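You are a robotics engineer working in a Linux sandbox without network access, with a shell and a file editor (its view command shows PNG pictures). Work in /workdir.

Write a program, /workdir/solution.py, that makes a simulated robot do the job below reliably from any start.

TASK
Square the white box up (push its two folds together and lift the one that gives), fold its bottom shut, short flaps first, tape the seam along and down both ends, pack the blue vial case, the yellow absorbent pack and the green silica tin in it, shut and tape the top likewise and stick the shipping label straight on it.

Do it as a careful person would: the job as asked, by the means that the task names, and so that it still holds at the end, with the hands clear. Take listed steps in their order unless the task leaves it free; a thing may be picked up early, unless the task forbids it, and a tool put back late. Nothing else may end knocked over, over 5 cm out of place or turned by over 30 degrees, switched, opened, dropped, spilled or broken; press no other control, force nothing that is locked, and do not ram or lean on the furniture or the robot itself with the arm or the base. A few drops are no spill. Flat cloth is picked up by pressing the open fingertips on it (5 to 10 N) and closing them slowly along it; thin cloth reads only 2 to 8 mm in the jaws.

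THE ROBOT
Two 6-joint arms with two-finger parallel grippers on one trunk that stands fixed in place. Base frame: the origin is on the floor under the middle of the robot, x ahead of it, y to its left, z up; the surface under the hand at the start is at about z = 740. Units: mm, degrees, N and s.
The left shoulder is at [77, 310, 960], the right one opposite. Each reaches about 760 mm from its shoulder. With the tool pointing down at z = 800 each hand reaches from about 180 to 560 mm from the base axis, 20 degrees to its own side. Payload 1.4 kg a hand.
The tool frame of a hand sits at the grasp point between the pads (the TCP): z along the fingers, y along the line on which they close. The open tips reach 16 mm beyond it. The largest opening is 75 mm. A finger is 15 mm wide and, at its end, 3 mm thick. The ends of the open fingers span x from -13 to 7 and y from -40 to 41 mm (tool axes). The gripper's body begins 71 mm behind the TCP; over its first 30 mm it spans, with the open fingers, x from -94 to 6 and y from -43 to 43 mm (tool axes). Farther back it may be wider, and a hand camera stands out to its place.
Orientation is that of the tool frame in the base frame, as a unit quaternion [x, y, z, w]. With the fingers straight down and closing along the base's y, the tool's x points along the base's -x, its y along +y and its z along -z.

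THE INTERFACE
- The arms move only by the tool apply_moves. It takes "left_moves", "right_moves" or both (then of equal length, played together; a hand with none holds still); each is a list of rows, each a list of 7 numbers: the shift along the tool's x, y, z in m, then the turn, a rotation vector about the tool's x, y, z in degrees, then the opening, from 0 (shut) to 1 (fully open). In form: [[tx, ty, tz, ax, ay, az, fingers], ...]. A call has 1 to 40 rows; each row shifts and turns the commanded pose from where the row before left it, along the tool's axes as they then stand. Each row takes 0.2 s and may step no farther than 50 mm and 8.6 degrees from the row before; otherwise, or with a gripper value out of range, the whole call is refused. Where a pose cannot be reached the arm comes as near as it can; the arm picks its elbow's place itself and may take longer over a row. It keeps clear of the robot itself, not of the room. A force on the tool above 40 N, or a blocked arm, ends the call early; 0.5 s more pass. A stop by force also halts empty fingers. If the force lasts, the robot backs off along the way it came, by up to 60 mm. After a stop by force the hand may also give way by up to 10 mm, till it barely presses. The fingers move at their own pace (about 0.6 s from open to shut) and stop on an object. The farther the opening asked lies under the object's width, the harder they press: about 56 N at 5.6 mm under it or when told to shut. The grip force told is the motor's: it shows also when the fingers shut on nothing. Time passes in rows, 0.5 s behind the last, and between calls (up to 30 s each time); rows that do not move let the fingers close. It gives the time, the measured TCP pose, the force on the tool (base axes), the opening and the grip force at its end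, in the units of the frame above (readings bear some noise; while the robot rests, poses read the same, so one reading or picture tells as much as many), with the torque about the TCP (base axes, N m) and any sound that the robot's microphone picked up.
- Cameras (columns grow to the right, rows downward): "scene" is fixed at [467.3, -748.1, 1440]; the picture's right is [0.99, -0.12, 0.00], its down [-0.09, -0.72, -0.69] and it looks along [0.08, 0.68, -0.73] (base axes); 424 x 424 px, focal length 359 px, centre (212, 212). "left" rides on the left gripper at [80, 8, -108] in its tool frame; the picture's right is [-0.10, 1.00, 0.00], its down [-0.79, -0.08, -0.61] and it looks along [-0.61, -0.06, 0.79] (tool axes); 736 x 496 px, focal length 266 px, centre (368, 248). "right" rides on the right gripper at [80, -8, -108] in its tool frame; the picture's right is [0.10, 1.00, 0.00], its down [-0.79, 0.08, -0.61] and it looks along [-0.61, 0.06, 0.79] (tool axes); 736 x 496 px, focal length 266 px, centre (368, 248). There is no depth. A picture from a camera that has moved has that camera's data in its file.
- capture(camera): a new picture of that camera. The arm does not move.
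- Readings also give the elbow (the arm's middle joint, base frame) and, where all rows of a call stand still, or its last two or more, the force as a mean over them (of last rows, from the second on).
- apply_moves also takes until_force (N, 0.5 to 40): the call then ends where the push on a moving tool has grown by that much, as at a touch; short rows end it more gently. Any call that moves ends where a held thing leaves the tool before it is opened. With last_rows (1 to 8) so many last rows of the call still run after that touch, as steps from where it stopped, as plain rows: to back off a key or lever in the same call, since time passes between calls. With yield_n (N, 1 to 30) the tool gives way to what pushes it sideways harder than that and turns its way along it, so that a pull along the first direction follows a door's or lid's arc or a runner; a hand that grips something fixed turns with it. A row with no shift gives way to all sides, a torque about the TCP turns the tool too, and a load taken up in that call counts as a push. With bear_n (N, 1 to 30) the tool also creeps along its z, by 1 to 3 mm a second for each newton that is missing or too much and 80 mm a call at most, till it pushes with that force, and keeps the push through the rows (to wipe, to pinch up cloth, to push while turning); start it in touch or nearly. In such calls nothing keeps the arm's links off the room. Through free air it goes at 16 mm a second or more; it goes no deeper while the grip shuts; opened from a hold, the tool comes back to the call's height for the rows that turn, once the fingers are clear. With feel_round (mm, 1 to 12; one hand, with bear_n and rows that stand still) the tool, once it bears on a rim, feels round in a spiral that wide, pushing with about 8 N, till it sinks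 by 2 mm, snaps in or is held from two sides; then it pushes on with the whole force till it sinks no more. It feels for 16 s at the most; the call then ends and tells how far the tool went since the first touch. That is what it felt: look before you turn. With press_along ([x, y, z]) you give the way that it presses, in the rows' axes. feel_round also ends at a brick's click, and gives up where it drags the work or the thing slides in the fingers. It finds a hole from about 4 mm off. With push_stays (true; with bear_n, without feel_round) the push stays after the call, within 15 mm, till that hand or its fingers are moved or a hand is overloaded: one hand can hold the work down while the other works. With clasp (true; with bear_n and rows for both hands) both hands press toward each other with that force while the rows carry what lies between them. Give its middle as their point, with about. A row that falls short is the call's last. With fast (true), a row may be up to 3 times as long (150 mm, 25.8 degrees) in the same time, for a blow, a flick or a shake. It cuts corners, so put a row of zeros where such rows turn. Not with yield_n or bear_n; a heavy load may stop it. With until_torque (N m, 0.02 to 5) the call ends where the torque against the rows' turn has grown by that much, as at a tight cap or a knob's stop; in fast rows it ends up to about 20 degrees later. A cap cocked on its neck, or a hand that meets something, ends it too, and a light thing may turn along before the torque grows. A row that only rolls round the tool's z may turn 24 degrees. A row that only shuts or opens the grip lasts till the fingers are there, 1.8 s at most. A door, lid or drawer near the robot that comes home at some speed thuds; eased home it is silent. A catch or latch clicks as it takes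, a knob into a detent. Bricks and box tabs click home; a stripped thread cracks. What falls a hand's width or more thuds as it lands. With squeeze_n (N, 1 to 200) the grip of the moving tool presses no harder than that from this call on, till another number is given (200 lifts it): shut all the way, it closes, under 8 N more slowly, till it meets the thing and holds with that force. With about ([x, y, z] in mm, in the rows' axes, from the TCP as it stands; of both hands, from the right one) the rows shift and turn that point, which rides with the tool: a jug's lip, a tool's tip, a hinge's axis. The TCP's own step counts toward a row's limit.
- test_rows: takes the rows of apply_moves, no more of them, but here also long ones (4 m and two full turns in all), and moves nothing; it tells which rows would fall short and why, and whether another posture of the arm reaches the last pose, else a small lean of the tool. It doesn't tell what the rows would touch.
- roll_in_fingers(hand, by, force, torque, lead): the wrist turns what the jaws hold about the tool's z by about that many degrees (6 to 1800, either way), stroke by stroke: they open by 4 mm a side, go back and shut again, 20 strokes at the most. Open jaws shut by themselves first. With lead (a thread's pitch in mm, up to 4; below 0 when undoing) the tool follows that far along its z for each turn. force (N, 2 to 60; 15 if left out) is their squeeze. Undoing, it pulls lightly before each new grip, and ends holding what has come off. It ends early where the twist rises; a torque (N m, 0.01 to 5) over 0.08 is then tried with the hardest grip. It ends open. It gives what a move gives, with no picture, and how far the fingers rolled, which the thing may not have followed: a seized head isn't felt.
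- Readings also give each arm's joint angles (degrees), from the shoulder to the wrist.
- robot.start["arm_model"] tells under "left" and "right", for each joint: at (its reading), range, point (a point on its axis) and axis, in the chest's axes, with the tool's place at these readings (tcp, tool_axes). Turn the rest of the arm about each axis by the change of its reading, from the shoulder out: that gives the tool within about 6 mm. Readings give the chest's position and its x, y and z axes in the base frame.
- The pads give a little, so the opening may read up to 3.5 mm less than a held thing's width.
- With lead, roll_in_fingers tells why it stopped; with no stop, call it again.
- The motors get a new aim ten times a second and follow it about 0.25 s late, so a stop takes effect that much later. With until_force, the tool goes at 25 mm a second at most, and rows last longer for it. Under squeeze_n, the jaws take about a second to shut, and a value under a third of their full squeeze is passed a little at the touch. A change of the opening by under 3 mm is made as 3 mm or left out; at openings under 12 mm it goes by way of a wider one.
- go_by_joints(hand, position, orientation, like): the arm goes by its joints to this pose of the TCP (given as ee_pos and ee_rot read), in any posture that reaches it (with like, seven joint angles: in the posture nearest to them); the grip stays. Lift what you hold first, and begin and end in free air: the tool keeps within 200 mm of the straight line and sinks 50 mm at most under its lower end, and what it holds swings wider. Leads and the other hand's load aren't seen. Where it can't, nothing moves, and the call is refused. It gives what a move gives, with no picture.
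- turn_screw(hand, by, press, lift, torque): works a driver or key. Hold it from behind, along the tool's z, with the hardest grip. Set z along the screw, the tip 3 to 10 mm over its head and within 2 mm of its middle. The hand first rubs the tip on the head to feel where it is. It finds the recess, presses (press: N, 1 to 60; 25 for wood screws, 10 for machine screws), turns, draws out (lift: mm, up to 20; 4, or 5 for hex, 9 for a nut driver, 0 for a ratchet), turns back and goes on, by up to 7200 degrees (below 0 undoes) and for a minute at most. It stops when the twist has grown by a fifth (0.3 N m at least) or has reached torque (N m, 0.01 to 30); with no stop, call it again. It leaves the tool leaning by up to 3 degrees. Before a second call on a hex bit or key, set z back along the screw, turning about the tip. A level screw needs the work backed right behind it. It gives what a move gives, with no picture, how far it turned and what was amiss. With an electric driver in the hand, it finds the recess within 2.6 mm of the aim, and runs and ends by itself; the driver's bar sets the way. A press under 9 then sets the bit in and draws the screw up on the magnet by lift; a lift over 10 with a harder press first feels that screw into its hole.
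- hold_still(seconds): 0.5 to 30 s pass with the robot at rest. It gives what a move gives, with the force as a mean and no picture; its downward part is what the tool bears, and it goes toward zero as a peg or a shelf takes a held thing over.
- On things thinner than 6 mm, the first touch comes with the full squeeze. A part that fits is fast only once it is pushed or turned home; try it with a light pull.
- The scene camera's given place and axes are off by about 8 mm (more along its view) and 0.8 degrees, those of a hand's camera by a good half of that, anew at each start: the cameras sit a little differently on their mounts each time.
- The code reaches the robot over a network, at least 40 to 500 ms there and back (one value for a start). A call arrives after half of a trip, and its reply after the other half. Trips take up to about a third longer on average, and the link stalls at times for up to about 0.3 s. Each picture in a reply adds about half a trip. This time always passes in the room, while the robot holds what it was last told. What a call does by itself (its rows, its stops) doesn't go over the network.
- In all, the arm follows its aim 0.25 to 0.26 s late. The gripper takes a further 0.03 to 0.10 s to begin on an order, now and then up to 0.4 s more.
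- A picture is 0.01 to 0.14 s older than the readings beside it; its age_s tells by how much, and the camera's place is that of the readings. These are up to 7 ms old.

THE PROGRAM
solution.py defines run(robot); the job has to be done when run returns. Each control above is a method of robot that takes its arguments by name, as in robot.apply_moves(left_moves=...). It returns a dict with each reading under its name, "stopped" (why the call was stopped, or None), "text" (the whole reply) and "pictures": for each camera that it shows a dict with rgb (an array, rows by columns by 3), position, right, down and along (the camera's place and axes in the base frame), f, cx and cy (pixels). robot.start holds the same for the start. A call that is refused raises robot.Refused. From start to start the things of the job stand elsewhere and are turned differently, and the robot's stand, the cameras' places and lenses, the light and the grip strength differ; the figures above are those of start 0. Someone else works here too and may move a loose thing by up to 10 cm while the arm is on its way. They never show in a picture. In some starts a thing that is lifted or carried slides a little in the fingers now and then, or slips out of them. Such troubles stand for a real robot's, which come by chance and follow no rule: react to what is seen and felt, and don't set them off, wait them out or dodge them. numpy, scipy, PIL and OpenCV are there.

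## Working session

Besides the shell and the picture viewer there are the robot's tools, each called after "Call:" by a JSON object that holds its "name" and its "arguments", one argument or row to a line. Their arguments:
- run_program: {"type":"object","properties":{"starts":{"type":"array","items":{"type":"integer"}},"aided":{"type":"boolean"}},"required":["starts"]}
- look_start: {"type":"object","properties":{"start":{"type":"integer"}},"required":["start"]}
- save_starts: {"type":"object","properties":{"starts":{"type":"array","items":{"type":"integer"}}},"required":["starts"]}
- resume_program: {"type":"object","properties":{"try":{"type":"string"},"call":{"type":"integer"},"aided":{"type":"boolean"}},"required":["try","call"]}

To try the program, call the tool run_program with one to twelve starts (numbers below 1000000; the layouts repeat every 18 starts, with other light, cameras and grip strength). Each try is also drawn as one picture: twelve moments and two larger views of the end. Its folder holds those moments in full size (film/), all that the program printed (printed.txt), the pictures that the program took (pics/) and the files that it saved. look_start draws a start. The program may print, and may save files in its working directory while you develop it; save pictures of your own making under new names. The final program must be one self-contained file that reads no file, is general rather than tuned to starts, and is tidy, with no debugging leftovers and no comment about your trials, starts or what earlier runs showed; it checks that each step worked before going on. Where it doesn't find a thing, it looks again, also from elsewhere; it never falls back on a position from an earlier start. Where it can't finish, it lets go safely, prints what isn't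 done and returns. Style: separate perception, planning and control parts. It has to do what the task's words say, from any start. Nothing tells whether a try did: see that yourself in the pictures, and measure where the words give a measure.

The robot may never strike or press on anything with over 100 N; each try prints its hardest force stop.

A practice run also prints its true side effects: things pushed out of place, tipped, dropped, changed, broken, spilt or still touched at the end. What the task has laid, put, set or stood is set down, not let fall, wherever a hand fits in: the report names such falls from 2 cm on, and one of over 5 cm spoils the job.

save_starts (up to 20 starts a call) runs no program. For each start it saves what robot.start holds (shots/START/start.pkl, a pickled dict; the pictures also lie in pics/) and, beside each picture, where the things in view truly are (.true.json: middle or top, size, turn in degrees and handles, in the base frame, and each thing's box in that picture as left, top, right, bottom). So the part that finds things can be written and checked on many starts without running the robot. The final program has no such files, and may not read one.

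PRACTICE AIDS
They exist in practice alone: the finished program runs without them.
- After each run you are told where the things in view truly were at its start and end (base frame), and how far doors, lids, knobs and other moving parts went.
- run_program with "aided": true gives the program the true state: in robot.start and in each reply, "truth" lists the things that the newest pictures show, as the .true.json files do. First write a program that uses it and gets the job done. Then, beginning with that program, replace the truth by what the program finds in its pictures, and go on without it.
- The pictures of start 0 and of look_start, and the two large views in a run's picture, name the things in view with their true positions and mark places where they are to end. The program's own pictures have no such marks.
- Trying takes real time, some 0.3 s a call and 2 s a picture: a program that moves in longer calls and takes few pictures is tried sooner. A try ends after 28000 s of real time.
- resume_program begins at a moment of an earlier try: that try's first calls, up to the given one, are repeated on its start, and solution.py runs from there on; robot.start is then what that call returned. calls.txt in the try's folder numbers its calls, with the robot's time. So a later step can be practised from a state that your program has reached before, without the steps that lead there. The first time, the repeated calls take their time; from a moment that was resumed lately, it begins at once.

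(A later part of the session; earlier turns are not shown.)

Call:
{"name": "run_program", "arguments": {
  "starts": [16,12,8,17,5,7],
  "aided": true
}}

```text
start 16: the program ran to its end; ended at 889 s after 410 calls; force stops 0; side effects: parcel gun is still touched; picture: runs/097_start16/film.png
truly, at the start (base frame, mm): blue vial case middle [437.0, 341.0, 759.0], turned -73.0 degrees; white box inside top [447.0, -62.0, 818.0], turned -107.0 degrees; yellow absorbent pack middle [385.0, 146.0, 755.0], turned 150.0 degrees; green silica tin middle [390.0, -367.0, 758.0], turned -58.0 degrees; shipping label middle [706.0, 212.0, 815.0], turned -106.0 degrees; white box back bottom flap middle [360.0, -193.0, 751.0], turned to 0.0 degrees (shut 90.0, open 0.0); white box front bottom flap middle [404.0, -49.0, 742.0], turned to 0.0 degrees (shut 90.0, open 0.0); white box right bottom flap middle [354.0, -227.0, 744.0], turned to -0.0 degrees (shut 90.0, open 0.0); white box left bottom flap middle [419.0, -17.0, 748.0], turned to 0.0 degrees (shut 90.0, open 0.0); white box back wall middle [445.0, -219.0, 751.0], turned to 178.0 degrees (shut 90.0, open 0.0); white box right wall middle [435.0, -252.0, 744.0], turned to 2.0 degrees (shut 90.0, open 0.0); white box left wall middle [500.0, -42.0, 748.0], turned to 2.0 degrees (shut 90.0, open 0.0); white box back top flap middle [530.0, -245.0, 751.0], turned to 0.0 degrees (shut 90.0, open 0.0); white box right top flap middle [516.0, -277.0, 744.0], turned to -0.0 degrees (shut 90.0, open 0.0); white box front top flap middle [574.0, -102.0, 742.0], turned to 0.0 degrees (shut 90.0, open 0.0); white box left top flap middle [581.0, -67.0, 748.0], turned to 0.0 degrees (shut 90.0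, open 0.0)
truly, at the end (base frame, mm): white box middle [513.0, -141.0, 742.0], turned -44.0 degrees; blue vial case middle [437.0, 341.0, 759.0], turned -73.0 degrees; yellow absorbent pack middle [381.0, 475.0, 755.0], turned 93.0 degrees; green silica tin middle [371.0, -490.0, 758.0], turned -60.0 degrees; shipping label middle [706.0, 212.0, 815.0], turned -106.0 degrees; red tape gun middle [649.0, -308.0, 1025.0], turned 124.0 degrees; white box back wall middle [513.0, -141.0, 895.0], turned to 90.1 degrees (shut 90.0, open 0.0); white box back bottom flap middle [459.0, -197.0, 869.0], turned to 44.0 degrees (shut 90.0, open 0.0); white box back top flap middle [575.0, -76.0, 894.0], turned to 1.5 degrees (shut 90.0, open 0.0); white box left bottom flap middle [426.0, -125.0, 819.0], turned to 86.6 degrees (shut 90.0, open 0.0); white box left wall middle [432.0, -64.0, 819.0], turned to 89.9 degrees (shut 90.0, open 0.0); white box right bottom flap middle [533.0, -227.0, 819.0], turned to 86.5 degrees (shut 90.0, open 0.0); white box right wall middle [594.0, -218.0, 819.0], turned to 89.9 degrees (shut 90.0, open 0.0); white box front bottom flap middle [460.0, -197.0, 769.0], turned to 45.3 degrees (shut 90.0, open 0.0); white box right top flap middle [653.0, -156.0, 818.0], turned to -0.1 degrees (shut 90.0, open 0.0); white box front top flap middle [575.0, -76.0, 742.0], turned to 0.5 degrees (shut 90.0, open 0.0)
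truly, parts that move: white box back bottom flap turns from 90 (shut) to 0 (open) degrees: 0 at the start, -1.4 to 90.4 on the way, 44 at the end; white box front bottom flap turns from 90 (shut) to 0 (open) degrees: 0 at the start, -1 to 90.4 on the way, 45.3 at the end; white box right bottom flap turns from 90 (shut) to 0 (open) degrees: -0 at the start, -0.2 to 134 on the way, 86.5 at the end; white box left bottom flap turns from 90 (shut) to 0 (open) degrees: 0 at the start, -0.3 to 149.1 on the way, 86.6 at the end; white box back wall turns from 90 (shut) to 0 (open) degrees: 178 at the start, 66.1 to 178 on the way, 90.1 at the end; white box right wall turns from 90 (shut) to 0 (open) degrees: 2 at the start, 2 to 113.9 on the way, 89.9 at the end; white box left wall turns from 90 (shut) to 0 (open) degrees: 2 at the start, 2 to 113.9 on the way, 89.9 at the end; white box back top flap turns from 90 (shut) to 0 (open) degrees: 0 at the start, 0 to 8.2 on the way, 1.5 at the end
[209] A try failed, as the box is not to be seen.
[239] A try failed, as the box is not to be seen.
[303] A try failed, as the box is not to be seen.
[350] A try failed, as the box has been moved.
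[410] A try failed, as the box has been moved.
[410] ERR Trouble('5 tries in a row failed') ['persist:2485']

start 12: the program ran to its end; ended at 1323 s after 562 calls; force stops 0; side effects: none; picture: runs/097_start12/film.png
truly, at the start (base frame, mm): white box middle [445.0, -75.0, 742.0], turned -90.0 degrees; blue vial case middle [428.0, 196.0, 759.0], turned 84.0 degrees; white box inside top [400.0, -75.0, 818.0], turned -90.0 degrees; yellow absorbent pack middle [333.0, 262.0, 755.0], turned -173.0 degrees; green silica tin middle [350.0, -415.0, 758.0], turned -90.0 degrees; shipping label middle [565.0, 190.0, 815.0], turned -90.0 degrees; white box front bottom flap middle [356.0, -75.0, 742.0], turned to 0.0 degrees (shut 90.0, open 0.0); white box back bottom flap middle [356.0, -225.0, 751.0], turned to 0.0 degrees (shut 90.0, open 0.0); white box left bottom flap middle [360.0, -40.0, 748.0], turned to 0.0 degrees (shut 90.0, open 0.0); white box right bottom flap middle [360.0, -260.0, 744.0], turned to -0.0 degrees (shut 90.0, open 0.0); white box back wall middle [445.0, -225.0, 751.0], turned to 178.0 degrees (shut 90.0, open 0.0); white box left wall middle [445.0, -40.0, 748.0], turned to 2.0 degrees (shut 90.0, open 0.0); white box right wall middle [445.0, -260.0, 744.0], turned to 2.0 degrees (shut 90.0, open 0.0); white box front top flap middle [534.0, -75.0, 742.0], turned to 0.0 degrees (shut 90.0, open 0.0); white box back top flap middle [534.0, -225.0, 751.0], turned to 0.0 degrees (shut 90.0, open 0.0); white box left top flap middle [530.0, -40.0, 748.0], turned to 0.0 degrees (shut 90.0, open 0.0)
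truly, at the end (base frame, mm): white box middle [566.0, -114.0, 792.0], turned -49.0 degrees; shipping label middle [489.0, -184.0, 845.0], turned -138.0 degrees; white box back top flap middle [480.0, -191.0, 843.0], turned to 90.3 degrees (shut 90.0, open 0.0); white box left top flap middle [460.0, -110.0, 839.0], turned to 90.0 degrees (shut 90.0, open 0.0); white box back wall middle [452.0, -217.0, 792.0], turned to 90.5 degrees (shut 90.0, open 0.0); white box left wall middle [435.0, -82.0, 792.0], turned to 89.5 degrees (shut 90.0, open 0.0); white box front top flap middle [538.0, -139.0, 843.0], turned to 90.2 degrees (shut 90.0, open 0.0); white box right top flap middle [558.0, -221.0, 839.0], turned to 90.0 degrees (shut 90.0, open 0.0); white box back bottom flap middle [480.0, -191.0, 742.0], turned to 90.0 degrees (shut 90.0, open 0.0); white box right wall middle [583.0, -249.0, 792.0], turned to 89.5 degrees (shut 90.0, open 0.0); label feeder middle [591.0, 190.0, 777.0], turned -90.0 degrees; red tape gun middle [476.0, -495.0, 769.0], turned 10.0 degrees
truly, parts that move: white box front bottom flap turns from 90 (shut) to 0 (open) degrees: 0 at the start, -1.5 to 90.3 on the way, 90 at the end; white box back bottom flap turns from 90 (shut) to 0 (open) degrees: 0 at the start, -1.5 to 90.3 on the way, 90 at the end; white box left bottom flap turns from 90 (shut) to 0 (open) degrees: 0 at the start, -0.9 to 151 on the way, 89.7 at the end; white box right bottom flap turns from 90 (shut) to 0 (open) degrees: -0 at the start, -1.2 to 136.2 on the way, 89.7 at the end; white box back wall turns from 90 (shut) to 0 (open) degrees: 178 at the start, 67.2 to 178 on the way, 90.5 at the end; white box left wall turns from 90 (shut) to 0 (open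) degrees: 2 at the start, 2 to 112.8 on the way, 89.5 at the end; white box right wall turns from 90 (shut) to 0 (open) degrees: 2 at the start, 2 to 112.8 on the way, 89.5 at the end; white box front top flap turns from 90 (shut) to 0 (open) degrees: 0 at the start, -12.7 to 90.6 on the way, 90.2 at the end
[562] END cpu 188

start 8: the program ran to its end; ended at 1302 s after 525 calls; force stops 0; side effects: none; picture: runs/097_start8/film.png
truly, at the start (base frame, mm): blue vial case middle [363.0, 235.0, 759.0], turned -110.0 degrees; white box inside top [422.0, 5.0, 818.0], turned -112.0 degrees; yellow absorbent pack middle [465.0, 427.0, 755.0], turned -24.0 degrees; green silica tin middle [313.0, -289.0, 758.0], turned -86.0 degrees; shipping label middle [485.0, 254.0, 815.0], turned -72.0 degrees; white box back bottom flap middle [325.0, -117.0, 751.0], turned to 0.0 degrees (shut 90.0, open 0.0); white box right bottom flap middle [316.0, -152.0, 744.0], turned to -0.0 degrees (shut 90.0, open 0.0); white box front bottom flap middle [381.0, 22.0, 742.0], turned to 0.0 degrees (shut 90.0, open 0.0); label feeder middle [510.0, 263.0, 777.0], turned -72.0 degrees; white box left bottom flap middle [398.0, 53.0, 748.0], turned to 0.0 degrees (shut 90.0, open 0.0); white box back wall middle [408.0, -150.0, 751.0], turned to 178.0 degrees (shut 90.0, open 0.0); white box right wall middle [395.0, -183.0, 744.0], turned to 2.0 degrees (shut 90.0, open 0.0); white box left wall middle [477.0, 21.0, 748.0], turned to 2.0 degrees (shut 90.0, open 0.0); white box back top flap middle [490.0, -183.0, 751.0], turned to 0.0 degrees (shut 90.0, open 0.0); white box right top flap middle [474.0, -215.0, 744.0], turned to -0.0 degrees (shut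 90.0, open 0.0); white box front top flap middle [546.0, -44.0, 742.0], turned to 0.0 degrees (shut 90.0, open 0.0)
truly, at the end (base frame, mm): white box middle [545.0, -127.0, 792.0], turned -48.0 degrees; shipping label middle [464.0, -205.0, 845.0], turned -137.0 degrees; white box back top flap middle [461.0, -206.0, 843.0], turned to 90.3 degrees (shut 90.0, open 0.0); white box left top flap middle [440.0, -125.0, 839.0], turned to 90.0 degrees (shut 90.0, open 0.0); white box back wall middle [433.0, -232.0, 792.0], turned to 90.7 degrees (shut 90.0, open 0.0); white box left wall middle [414.0, -97.0, 792.0], turned to 89.3 degrees (shut 90.0, open 0.0); white box front top flap middle [517.0, -153.0, 843.0], turned to 90.3 degrees (shut 90.0, open 0.0); white box right top flap middle [539.0, -234.0, 839.0], turned to 90.0 degrees (shut 90.0, open 0.0); white box back bottom flap middle [461.0, -206.0, 742.0], turned to 90.0 degrees (shut 90.0, open 0.0); label feeder middle [510.0, 263.0, 777.0], turned -72.0 degrees; white box right wall middle [564.0, -262.0, 792.0], turned to 89.3 degrees (shut 90.0, open 0.0); red tape gun middle [555.0, -411.0, 769.0], turned -7.0 degrees
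truly, parts that move: white box back bottom flap turns from 90 (shut) to 0 (open) degrees: 0 at the start, -0.7 to 90.4 on the way, 90 at the end; white box right bottom flap turns from 90 (shut) to 0 (open) degrees: -0 at the start, -0 to 135.7 on the way, 89.7 at the end; white box front bottom flap turns from 90 (shut) to 0 (open) degrees: 0 at the start, -0.5 to 90.4 on the way, 90 at the end; white box left bottom flap turns from 90 (shut) to 0 (open) degrees: 0 at the start, -0.5 to 150.8 on the way, 89.7 at the end; white box back wall turns from 90 (shut) to 0 (open) degrees: 178 at the start, 66.9 to 178 on the way, 90.7 at the end; white box right wall turns from 90 (shut) to 0 (open) degrees: 2 at the start, 2 to 113.1 on the way, 89.3 at the end; white box left wall turns from 90 (shut) to 0 (open) degrees: 2 at the start, 2 to 113.1 on the way, 89.3 at the end; white box back top flap turns from 90 (shut) to 0 (open) degrees: 0 at the start, 0 to 90.7 on the way, 90.3 at the end
[525] END cpu 168

start 17: the program ran to its end; ended at 1303 s after 579 calls; force stops 0; side effects: none; picture: runs/097_start17/film.png
truly, at the start (base frame, mm): blue vial case middle [435.0, 223.0, 759.0], turned -177.0 degrees; white box inside top [404.0, -47.0, 818.0], turned -103.0 degrees; yellow absorbent pack middle [318.0, 228.0, 755.0], turned -69.0 degrees; green silica tin middle [348.0, -351.0, 758.0], turned -92.0 degrees; shipping label middle [570.0, 182.0, 815.0], turned -77.0 degrees; white box back bottom flap middle [328.0, -183.0, 751.0], turned to 0.0 degrees (shut 90.0, open 0.0); white box front bottom flap middle [361.0, -37.0, 742.0], turned to 0.0 degrees (shut 90.0, open 0.0); white box left bottom flap middle [372.0,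 -4.0, 748.0], turned to 0.0 degrees (shut 90.0, open 0.0); white box right bottom flap middle [324.0, -218.0, 744.0], turned to -0.0 degrees (shut 90.0, open 0.0); white box back wall middle [414.0, -203.0, 751.0], turned to 178.0 degrees (shut 90.0, open 0.0); white box left wall middle [455.0, -22.0, 748.0], turned to 2.0 degrees (shut 90.0, open 0.0); white box right wall middle [407.0, -237.0, 744.0], turned to 2.0 degrees (shut 90.0, open 0.0); white box back top flap middle [501.0, -222.0, 751.0], turned to 0.0 degrees (shut 90.0, open 0.0); white box front top flap middle [534.0, -76.0, 742.0], turned to 0.0 degrees (shut 90.0, open 0.0); white box left top flap middle [538.0, -41.0, 748.0], turned to 0.0 degrees (shut 90.0, open 0.0); white box right top flap middle [490.0, -256.0, 744.0], turned to -0.0 degrees (shut 90.0, open 0.0)
truly, at the end (base frame, mm): white box middle [551.0, -123.0, 792.0], turned -46.0 degrees; shipping label middle [472.0, -201.0, 845.0], turned -135.0 degrees; white box back top flap middle [470.0, -205.0, 843.0], turned to 90.3 degrees (shut 90.0, open 0.0); white box left top flap middle [446.0, -125.0, 839.0], turned to 90.0 degrees (shut 90.0, open 0.0); white box back wall middle [443.0, -232.0, 792.0], turned to 90.9 degrees (shut 90.0, open 0.0); white box left wall middle [419.0, -98.0, 792.0], turned to 89.1 degrees (shut 90.0, open 0.0); white box front top flap middle [524.0, -150.0, 843.0], turned to 90.3 degrees (shut 90.0, open 0.0); white box right top flap middle [548.0, -231.0, 839.0], turned to 90.0 degrees (shut 90.0, open 0.0); white box right wall middle [575.0, -258.0, 792.0], turned to 89.1 degrees (shut 90.0, open 0.0); label feeder middle [595.0, 188.0, 777.0], turned -77.0 degrees; red tape gun middle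 [546.0, -429.0, 769.0], turned 4.0 degrees
truly, parts that move: white box back bottom flap turns from 90 (shut) to 0 (open) degrees: 0 at the start, -1.5 to 90.4 on the way, 90 at the end; white box front bottom flap turns from 90 (shut) to 0 (open) degrees: 0 at the start, -1.5 to 90.4 on the way, 90 at the end; white box left bottom flap turns from 90 (shut) to 0 (open) degrees: 0 at the start, -1 to 150.6 on the way, 89.7 at the end; white box right bottom flap turns from 90 (shut) to 0 (open) degrees: -0 at the start, -0 to 136 on the way, 89.7 at the end; white box back wall turns from 90 (shut) to 0 (open) degrees: 178 at the start, 67.3 to 178 on the way, 90.9 at the end; white box left wall turns from 90 (shut) to 0 (open) degrees: 2 at the start, 2 to 112.7 on the way, 89.1 at the end; white box right wall turns from 90 (shut) to 0 (open) degrees: 2 at the start, 2 to 112.7 on the way, 89.1 at the end; white box back top flap turns from 90 (shut) to 0 (open) degrees: 0 at the start, 0 to 90.6 on the way, 90.3 at the end
[579] END cpu 243

start 5: the program ran to its end; ended at 1322 s after 550 calls; force stops 0; side effects: none; picture: runs/097_start5/film.png
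truly, at the start (base frame, mm): blue vial case middle [534.0, 458.0, 759.0], turned 82.0 degrees; white box inside top [396.0, 45.0, 818.0], turned -107.0 degrees; yellow absorbent pack middle [338.0, 268.0, 755.0], turned 180.0 degrees; green silica tin middle [335.0, -242.0, 758.0], turned -113.0 degrees; shipping label middle [591.0, 262.0, 815.0], turned -60.0 degrees; white box back bottom flap middle [310.0, -86.0, 751.0], turned to 0.0 degrees (shut 90.0, open 0.0); white box right bottom flap middle [304.0, -120.0, 744.0], turned to -0.0 degrees (shut 90.0, open 0.0); white box front bottom flap middle [353.0, 58.0, 742.0], turned to 0.0 degrees (shut 90.0, open 0.0); white box back wall middle [395.0, -111.0, 751.0], turned to 178.0 degrees (shut 90.0, open 0.0); white box left bottom flap middle [367.0, 90.0, 748.0], turned to 0.0 degrees (shut 90.0, open 0.0); white box left wall middle [448.0, 66.0, 748.0], turned to 2.0 degrees (shut 90.0, open 0.0); white box back top flap middle [480.0, -137.0, 751.0], turned to 0.0 degrees (shut 90.0, open 0.0); white box right top flap middle [467.0, -169.0, 744.0], turned to -0.0 degrees (shut 90.0, open 0.0); white box front top flap middle [523.0, 7.0, 742.0], turned to 0.0 degrees (shut 90.0, open 0.0); white box left top flap middle [530.0, 42.0, 748.0], turned to 0.0 degrees (shut 90.0, open 0.0); label feeder middle [614.0, 275.0, 777.0], turned -60.0 degrees
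truly, at the end (base frame, mm): white box middle [561.0, -132.0, 792.0], turned -49.0 degrees; shipping label middle [483.0, -199.0, 845.0], turned -139.0 degrees; white box back top flap middle [474.0, -209.0, 843.0], turned to 90.3 degrees (shut 90.0, open 0.0); white box left top flap middle [455.0, -128.0, 839.0], turned to 90.0 degrees (shut 90.0, open 0.0); white box back wall middle [446.0, -234.0, 792.0], turned to 90.3 degrees (shut 90.0, open 0.0); white box left wall middle [429.0, -99.0, 792.0], turned to 89.7 degrees (shut 90.0, open 0.0); white box front top flap middle [532.0, -157.0, 843.0], turned to 90.2 degrees (shut 90.0, open 0.0); white box right top flap middle [552.0, -238.0, 839.0], turned to 90.0 degrees (shut 90.0, open 0.0); white box back bottom flap middle [474.0, -209.0, 742.0], turned to 90.0 degrees (shut 90.0, open 0.0); white box right wall middle [577.0, -267.0, 792.0], turned to 89.7 degrees (shut 90.0, open 0.0); label feeder middle [614.0, 275.0, 777.0], turned -60.0 degrees; red tape gun middle [565.0, -343.0, 769.0], turned 10.0 degrees
truly, parts that move: white box back bottom flap turns from 90 (shut) to 0 (open) degrees: 0 at the start, -1.5 to 90.5 on the way, 90 at the end; white box right bottom flap turns from 90 (shut) to 0 (open) degrees: -0 at the start, -0.4 to 131.6 on the way, 89.7 at the end; white box front bottom flap turns from 90 (shut) to 0 (open) degrees: 0 at the start, -1.5 to 90.5 on the way, 90 at the end; white box back wall turns from 90 (shut) to 0 (open) degrees: 178 at the start, 67 to 178 on the way, 90.3 at the end; white box left bottom flap turns from 90 (shut) to 0 (open) degrees: 0 at the start, -0.4 to 151.7 on the way, 89.7 at the end; white box left wall turns from 90 (shut) to 0 (open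) degrees: 2 at the start, 2 to 113 on the way, 89.7 at the end; white box back top flap turns from 90 (shut) to 0 (open) degrees: 0 at the start, 0 to 90.6 on the way, 90.3 at the end; white box right top flap turns from 90 (shut) to 0 (open) degrees: -0 at the start, -0.3 to 135.3 on the way, 90 at the end
[550] END cpu 179

start 7: the program ran to its end; ended at 998 s after 472 calls; force stops 0; side effects: none; picture: runs/097_start7/film.png
truly, at the start (base frame, mm): white box middle [489.0, 38.0, 742.0], turned -109.0 degrees; blue vial case middle [489.0, 252.0, 759.0], turned 105.0 degrees; white box inside top [446.0, 53.0, 818.0], turned -109.0 degrees; yellow absorbent pack middle [377.0, 250.0, 755.0], turned -12.0 degrees; green silica tin middle [418.0, -256.0, 758.0], turned -96.0 degrees; shipping label middle [611.0, 263.0, 815.0], turned -80.0 degrees; white box back bottom flap middle [356.0, -75.0, 751.0], turned to 0.0 degrees (shut 90.0, open 0.0); white box right bottom flap middle [348.0, -109.0, 744.0], turned to -0.0 degrees (shut 90.0, open 0.0); white box front bottom flap middle [405.0, 67.0, 742.0], turned to 0.0 degrees (shut 90.0, open 0.0); white box back wall middle [440.0, -104.0, 751.0], turned to 178.0 degrees (shut 90.0, open 0.0); white box left bottom flap middle [420.0, 99.0, 748.0], turned to 0.0 degrees (shut 90.0, open 0.0); white box left wall middle [500.0, 71.0, 748.0], turned to 2.0 degrees (shut 90.0, open 0.0); white box back top flap middle [524.0, -133.0, 751.0], turned to 0.0 degrees (shut 90.0, open 0.0); white box front top flap middle [573.0, 9.0, 742.0], turned to 0.0 degrees (shut 90.0, open 0.0); white box left top flap middle [580.0, 44.0, 748.0], turned to 0.0 degrees (shut 90.0, open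 0.0); label feeder middle [636.0, 268.0, 777.0], turned -80.0 degrees
truly, at the end (base frame, mm): white box middle [490.0, 81.0, 792.0], turned -66.0 degrees; yellow absorbent pack middle [395.0, 21.0, 761.0], turned -65.0 degrees; green silica tin middle [345.0, -464.0, 758.0], turned -124.0 degrees; shipping label middle [611.0, 263.0, 815.0], turned -80.0 degrees; white box left top flap middle [375.0, 150.0, 877.0], turned to -1.2 degrees (shut 90.0, open 0.0); red tape gun middle [498.0, -466.0, 769.0], turned 60.0 degrees; white box left wall middle [375.0, 149.0, 792.0], turned to 88.0 degrees (shut 90.0, open 0.0); white box back top flap middle [353.0, 14.0, 881.0], turned to 0.8 degrees (shut 90.0, open 0.0); white box front top flap middle [490.0, 81.0, 881.0], turned to 0.6 degrees (shut 90.0, open 0.0); white box back wall middle [352.0, 14.0, 792.0], turned to 92.0 degrees (shut 90.0, open 0.0); white box back bottom flap middle [387.0, 29.0, 742.0], turned to 90.1 degrees (shut 90.0, open 0.0); white box right top flap middle [467.0, -54.0, 877.0], turned to 1.2 degrees (shut 90.0, open 0.0); white box right bottom flap middle [450.0, -20.0, 746.0], turned to 89.8 degrees (shut 90.0, open 0.0); white box right wall middle [467.0, -55.0, 792.0], turned to 88.0 degrees (shut 90.0, open 0.0); label feeder middle [636.0, 268.0, 777.0], turned -80.0 degrees
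truly, parts that move: white box back bottom flap turns from 90 (shut) to 0 (open) degrees: 0 at the start, -1.4 to 90.4 on the way, 90.1 at the end; white box right bottom flap turns from 90 (shut) to 0 (open) degrees: -0 at the start, -0 to 136 on the way, 89.8 at the end; white box front bottom flap turns from 90 (shut) to 0 (open) degrees: 0 at the start, -0.2 to 90.4 on the way, 90.1 at the end; white box back wall turns from 90 (shut) to 0 (open) degrees: 178 at the start, 67.1 to 178 on the way, 92 at the end; white box left bottom flap turns from 90 (shut) to 0 (open) degrees: 0 at the start, 0 to 150.1 on the way, 89.8 at the end; white box left wall turns from 90 (shut) to 0 (open) degrees: 2 at the start, 2 to 112.9 on the way, 88 at the end; white box back top flap turns from 90 (shut) to 0 (open) degrees: 0 at the start, 0 to 11.4 on the way, 0.8 at the end; white box front top flap turns from 90 (shut) to 0 (open) degrees: 0 at the start, -8.9 to 9 on the way, 0.6 at the end
[368] A try failed, as the green silica tin does not stay where it is.
[394] A try failed, as the green silica tin does not stay where it is.
[420] A try failed, as the green silica tin does not stay where it is.
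[446] A try failed, as the green silica tin does not stay where it is.
[472] A try failed, as the green silica tin does not stay where it is.
[472] ERR Trouble('5 tries in a row failed') ['persist:2485']
```

```bash
cd /workdir && grep -n "\[1[6-9][0-9]\]\|\[2[0-4][0-9]\]\|^ [a-z]" runs/097_start16*/log.txt | sed -n '12,75p' | cut -c1-170; awk '$1>=183 && $1<=200' runs/097_start16*/moves.txt | cut -c1-230; echo; grep -n "\[368\]" -B22 -A8 runs/097_start7*/log.txt | cut -c1-150
```

```text
32: folding_short  w0.2 0s  
37: parking_gun  w0.0 0s  
42: taping ->(492,-173,138) w2.1 4s  
43: shifting  w3.8 1s  body2@shift6=4
45:  [163] box (492,-168,139) tip0 lean2 [90,90,0,0] T (486,-172,137) z866 tip180 wall87 lb84 rb86 1s
46: taping  w1.0 0s  
47: bending  w1.2 1s  
48:  [167] box (492,-168,137) tip0 lean1 [90,90,0,0] T (484,-173,136) z866 tip180 wall87 lb84 rb86 1s
49: bending  w4.5 2s  fing1@bend6=4
50:  [175] box (492,-165,138) tip0 lean1 [90,90,37,0] T (487,-168,136) z866 tip180 wall89 fb33 lb87 rb86 3s
51: folding_long  w0.7 0s  
52:  [183] l case NOT FOUND, guess (440,350,-72) T (437,341,-73) z759 1s
53:  [183] box (491,-169,138) tip0 lean1 [90,90,37,32] T (485,-174,136) z866 tip180 wall89 bb35 fb32 lb86 rb86 3s
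54:  [189] box (576,-68,135) tip0 lean1 [90,90,63,57] T (570,-74,136) z818 tip90 wall89 bb48 fb46 lb87 rb87 5s
55: taping ->(492,-173,138) w2.1 4s  
56: shifting  w0.1 2s  
57:  [193] box NOT FOUND, guess (576,-68,135) tip0 lean1 [90,90,63,57] T (570,-74,136) z818 tip90 wall89 bb48 fb46 lb87 rb87 1s
58:  [197] box NOT FOUND, guess (576,-68,135) tip0 lean1 [90,90,63,57] T (570,-74,136) z818 tip90 wall89 bb48 fb46 lb87 rb87 2s
59:  [201] box NOT FOUND, guess (576,-68,135) tip0 lean1 [90,90,63,57] T (570,-74,136) z818 tip90 wall91 bb48 fb46 lb87 rb87 3s
60:  [205] box NOT FOUND, guess (576,-68,135) tip0 lean1 [90,90,63,57] T (570,-74,136) z818 tip90 wall89 bb48 fb46 lb87 rb87 4s
61:  [209] box NOT FOUND, guess (576,-68,135) tip0 lean1 [90,90,63,57] T (570,-74,136) z818 tip90 wall89 bb48 fb46 lb87 rb87 5s
64:  [219] box (556,-85,136) tip0 lean0 [90,90,63,57] T (570,-74,136) z818 tip90 wall89 bb48 fb46 lb87 rb87 1s
65: taping ->(492,-173,138) w2.1 3s  
66: shifting  w0.0 0s  
67:  [223] box NOT FOUND, guess (556,-85,136) tip0 lean0 [90,90,63,57] T (570,-74,136) z818 tip90 wall89 bb48 fb46 lb87 rb87 1s
68:  [227] box NOT FOUND, guess (556,-85,136) tip0 lean0 [90,90,63,57] T (570,-74,136) z818 tip90 wall89 bb48 fb46 lb87 rb87 2s
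69:  [231] box NOT FOUND, guess (556,-85,136) tip0 lean0 [90,90,63,57] T (570,-74,136) z818 tip90 wall91 bb48 fb46 lb87 rb87 3s
70:  [235] box NOT FOUND, guess (556,-85,136) tip0 lean0 [90,90,63,57] T (570,-74,136) z818 tip90 wall89 bb48 fb46 lb87 rb87 4s
71:  [239] box NOT FOUND, guess (556,-85,136) tip0 lean0 [90,90,63,57] T (570,-74,136) z818 tip90 wall89 bb48 fb46 lb87 rb87 5s
74:  [249] box (557,-83,136) tip0 lean-0 [90,90,63,57] T (570,-74,136) z818 tip90 wall89 bb48 fb46 lb87 rb87 1s
75: taping ->(492,-173,138) w2.1 4s  
76: shifting  w0.6 1s  
80: taping ->(492,-174,138) w0.7 2s  
81: shifting  w0.3 1s  
84: shifting  w0.0 1s  
96: taping ->(492,-173,138) w2.1 5s  
97: shifting  w0.3 1s  
101: taping ->(492,-174,138) w0.7 3s  
102: shifting  w0.9 1s  
105: taping  w6.1 1s  arms@finish21=4 xtures/0@finish21=6
106: taking_gun  w0.0 0s  
110: taping  w6.1 8s  arms@finish21=4 xtures/0@finish21=6
116: taping ->(492,-173,138) w2.1 4s  
117: shifting  w1.2 1s  
120: taping ->(492,-174,138) w0.7 2s  
121: shifting  w0.9 0s  
125: taping ->(493,-174,138) w0.0 2s  
126: shifting  w1.3 1s  
130: taping  w4.5 1s  xtures/0@finish22=4
131: taking_gun  w0.0 0s  
134: taping  w4.5 2s  xtures/0@finish22=4
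184 prepare 1r | r at [447 -237 1019] off [1.4 -1. 0.6] 1d ask [0 0 0] push [0 1 -1] F [-4 2 -2] w 0.0 | l at [531 -104 1025] off [1.2 0.3 -0.6] 1d ask [0 0 0] push [0 0 0] F [-6 4 -3] w 0.3
185 push_flaps 27r | l at [494 -143 903] off [20.3 9.2 9.2] 5d ask [2 2 -12] push [1 -4 -16] F [-4 10 21] w 0.0 | r at [488 -195 903] off [-13.1 -10.3 6.7] 4d ask [-2 -2 -12] push [2 6 -28] F [-3 -5 29] w 0.0
186 push_flaps 15r | l at [526 -107 1024] off [2.1 0.3 -0. ] 1d ask [0 0 0] push [-1 1 0] F [-7 3 -3] w 0.3 | r at [456 -230 1024] off [1. -0.2 -0.9] 1d ask [0 0 0] push [0 0 1] F [0 0 -2] w 0.0
190 prepare 17r | l at [450 21 873] off [-2.4 0.5 0. ] 1d ask [0 0 0] push [2 -1 -3] F [0 0 2] w 0.3 | r at [664 -189 881] off [-1.5 -1.2 1.9] 0d ask [0 0 0] push [1 2 -1] F [-8 2 2] w 0.0
194 lookouts 22r | l at [319 222 984] off [1.9 1. -1.2] 1d ask [0 0 0] push [-3 1 5] F [2 -1 0] w 74.8 | r at [319 -222 984] off [-0.6 -0.6 1.5] 1d ask [0 0 0] push [3 1 -5] F [2 0 2] w 75.1
198 lookouts 10r | l at [249 71 1025] off [-0.9 1.1 -3.3] 0d ask [0 0 0] push [-1 2 1] F [0 0 0] w 74.8 | r at [249 -71 1025] off [-0.4 1. 0.8] 0d ask [0 0 0] push [-1 -1 1] F [1 0 2] w 75.1

100-  [309] box (408,-12,92) tip0 lean0 [0,0,0,0] T (410,-18,92) z792 tip0 wall88 bb90 rb90 fb90 lb90 1s
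101-  [316] box (433,67,126) tip0 lean0 [0,0,0,0] T (435,56,126) z792 tip0 wall88 bb90 rb90 fb90 1s
102- packing ->(428,57,122) w1.4 2s  
103- shifting  w1.2 1s  
104-  [320] box (431,68,126) tip0 lean0 [0,0,0,0] T (435,56,126) z792 tip0 wall88 bb90 rb90 fb90 1s
105-  [327] box (425,57,119) tip0 lean0 [0,0,0,0] T (428,48,118) z792 tip0 wall88 bb90 rb90 fb90 1s
106- packing  w1.9 0s  
107-  [331] t pack (370,259,-11) T (377,250,-12) z755 0s
108-  [335] t pack (370,258,-11) T (377,250,-12) z755 0s
109-  [342] box (428,53,116) tip0 lean0 [0,0,0,0] T (432,41,116) z792 tip0 wall88 bb90 rb90 fb90 1s
110- peering  w0.1 0s  
111-  [350] box (420,57,116) tip0 lean0 [0,0,0,0] T (421,48,115) z792 tip0 wall88 bb90 rb90 fb90 lb90 1s
112-== 8 call 352 t=835
113-   pack the green silica tin
114- packing  w1.2 0s  
115-  [356] ca tin (350,-459,-80) SIDE T (345,-464,-124) z758 0s
116- packing  w0.5 0s  
117-  [360] pe gun (513,-419,62) T (509,-429,60) z769 0s
118-  [360] ca tin (352,-458,-81) T (345,-464,-124) z758 0s
119- packing  w1.2 0s  
120-  [364] ca tin (351,-458,-82) SIDE T (345,-464,-124) z758 0s
121- packing  w0.5 0s  
122:  [368] ca tin (354,-458,-82) T (345,-464,-124) z758 0s
123-A try failed, as the green silica tin does not stay where it is.
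124-== r368 call 368 t=855
125-  [378] box (420,59,117) tip0 lean0 [0,0,0,0] T (421,48,115) z792 tip0 wall88 bb90 rb90 1s
126- packing  w1.2 0s  
127-  [382] ca tin (350,-459,-75) SIDE T (345,-464,-124) z758 0s
128- packing  w0.5 0s  
129-  [386] ca tin (353,-458,-76) T (345,-464,-124) z758 0s
130- packing  w1.2 0s  
```

```bash
cd /workdir && wc -l src/*.py && ls dev && ls runs | tail -8
```

```text
   209 src/a_geometry.py
    86 src/b_shapes.py
   289 src/c_models.py
   610 src/d_perception.py
   113 src/e_planning.py
   236 src/e_planning2.py
   507 src/e_planning3.py
   200 src/f_control.py
   514 src/g_job.py
  2764 total
bench1.pkl
bench13.pkl
bench14.pkl
bench4.pkl
bench8.pkl
boxlib.py
cal_test.py
calba.py
calba2.py
calba3.py
calfit.py
calfree.pkl
calmatch.pkl
calposes.pkl
cam.py
camerr.py
collect.py
crop.py
dry.py
drystubs.py
dryx.py
e1.py
e10.py
e11.py
e2.py
e3.py
e4.py
e5.py
e6.py
e7.py
e8.py
e9.py
ed.py
ends.py
fake.py
fitkin.py
geo.py
gunlib.py
gunortho.py
harness.py
kin.py
last
layouts.pkl
layouts.py
lib.py
lib0.py
m.py
mem.py
memlog.sh
mk
mk.py
ortho.py
pick_poses.py
rel.py
reloc.py
search1.py
search2.py
search3.py
shifts.py
stiff.py
t.py
t1.py
t10.py
t11.py
t12.py
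t13.py
t14.py
t15.py
t16.py
t2.py
t3.py
t4.py
t5.py
t6.py
t7.py
t8.py
t9.py
tapes.py
top.py
tp.py
truecams.pkl
two.py
view.py
vl.py
win.py
x0.py
x1.py
x2.py
096_start16
096_start8
097_start12
097_start16
097_start17
097_start5
097_start7
097_start8
```

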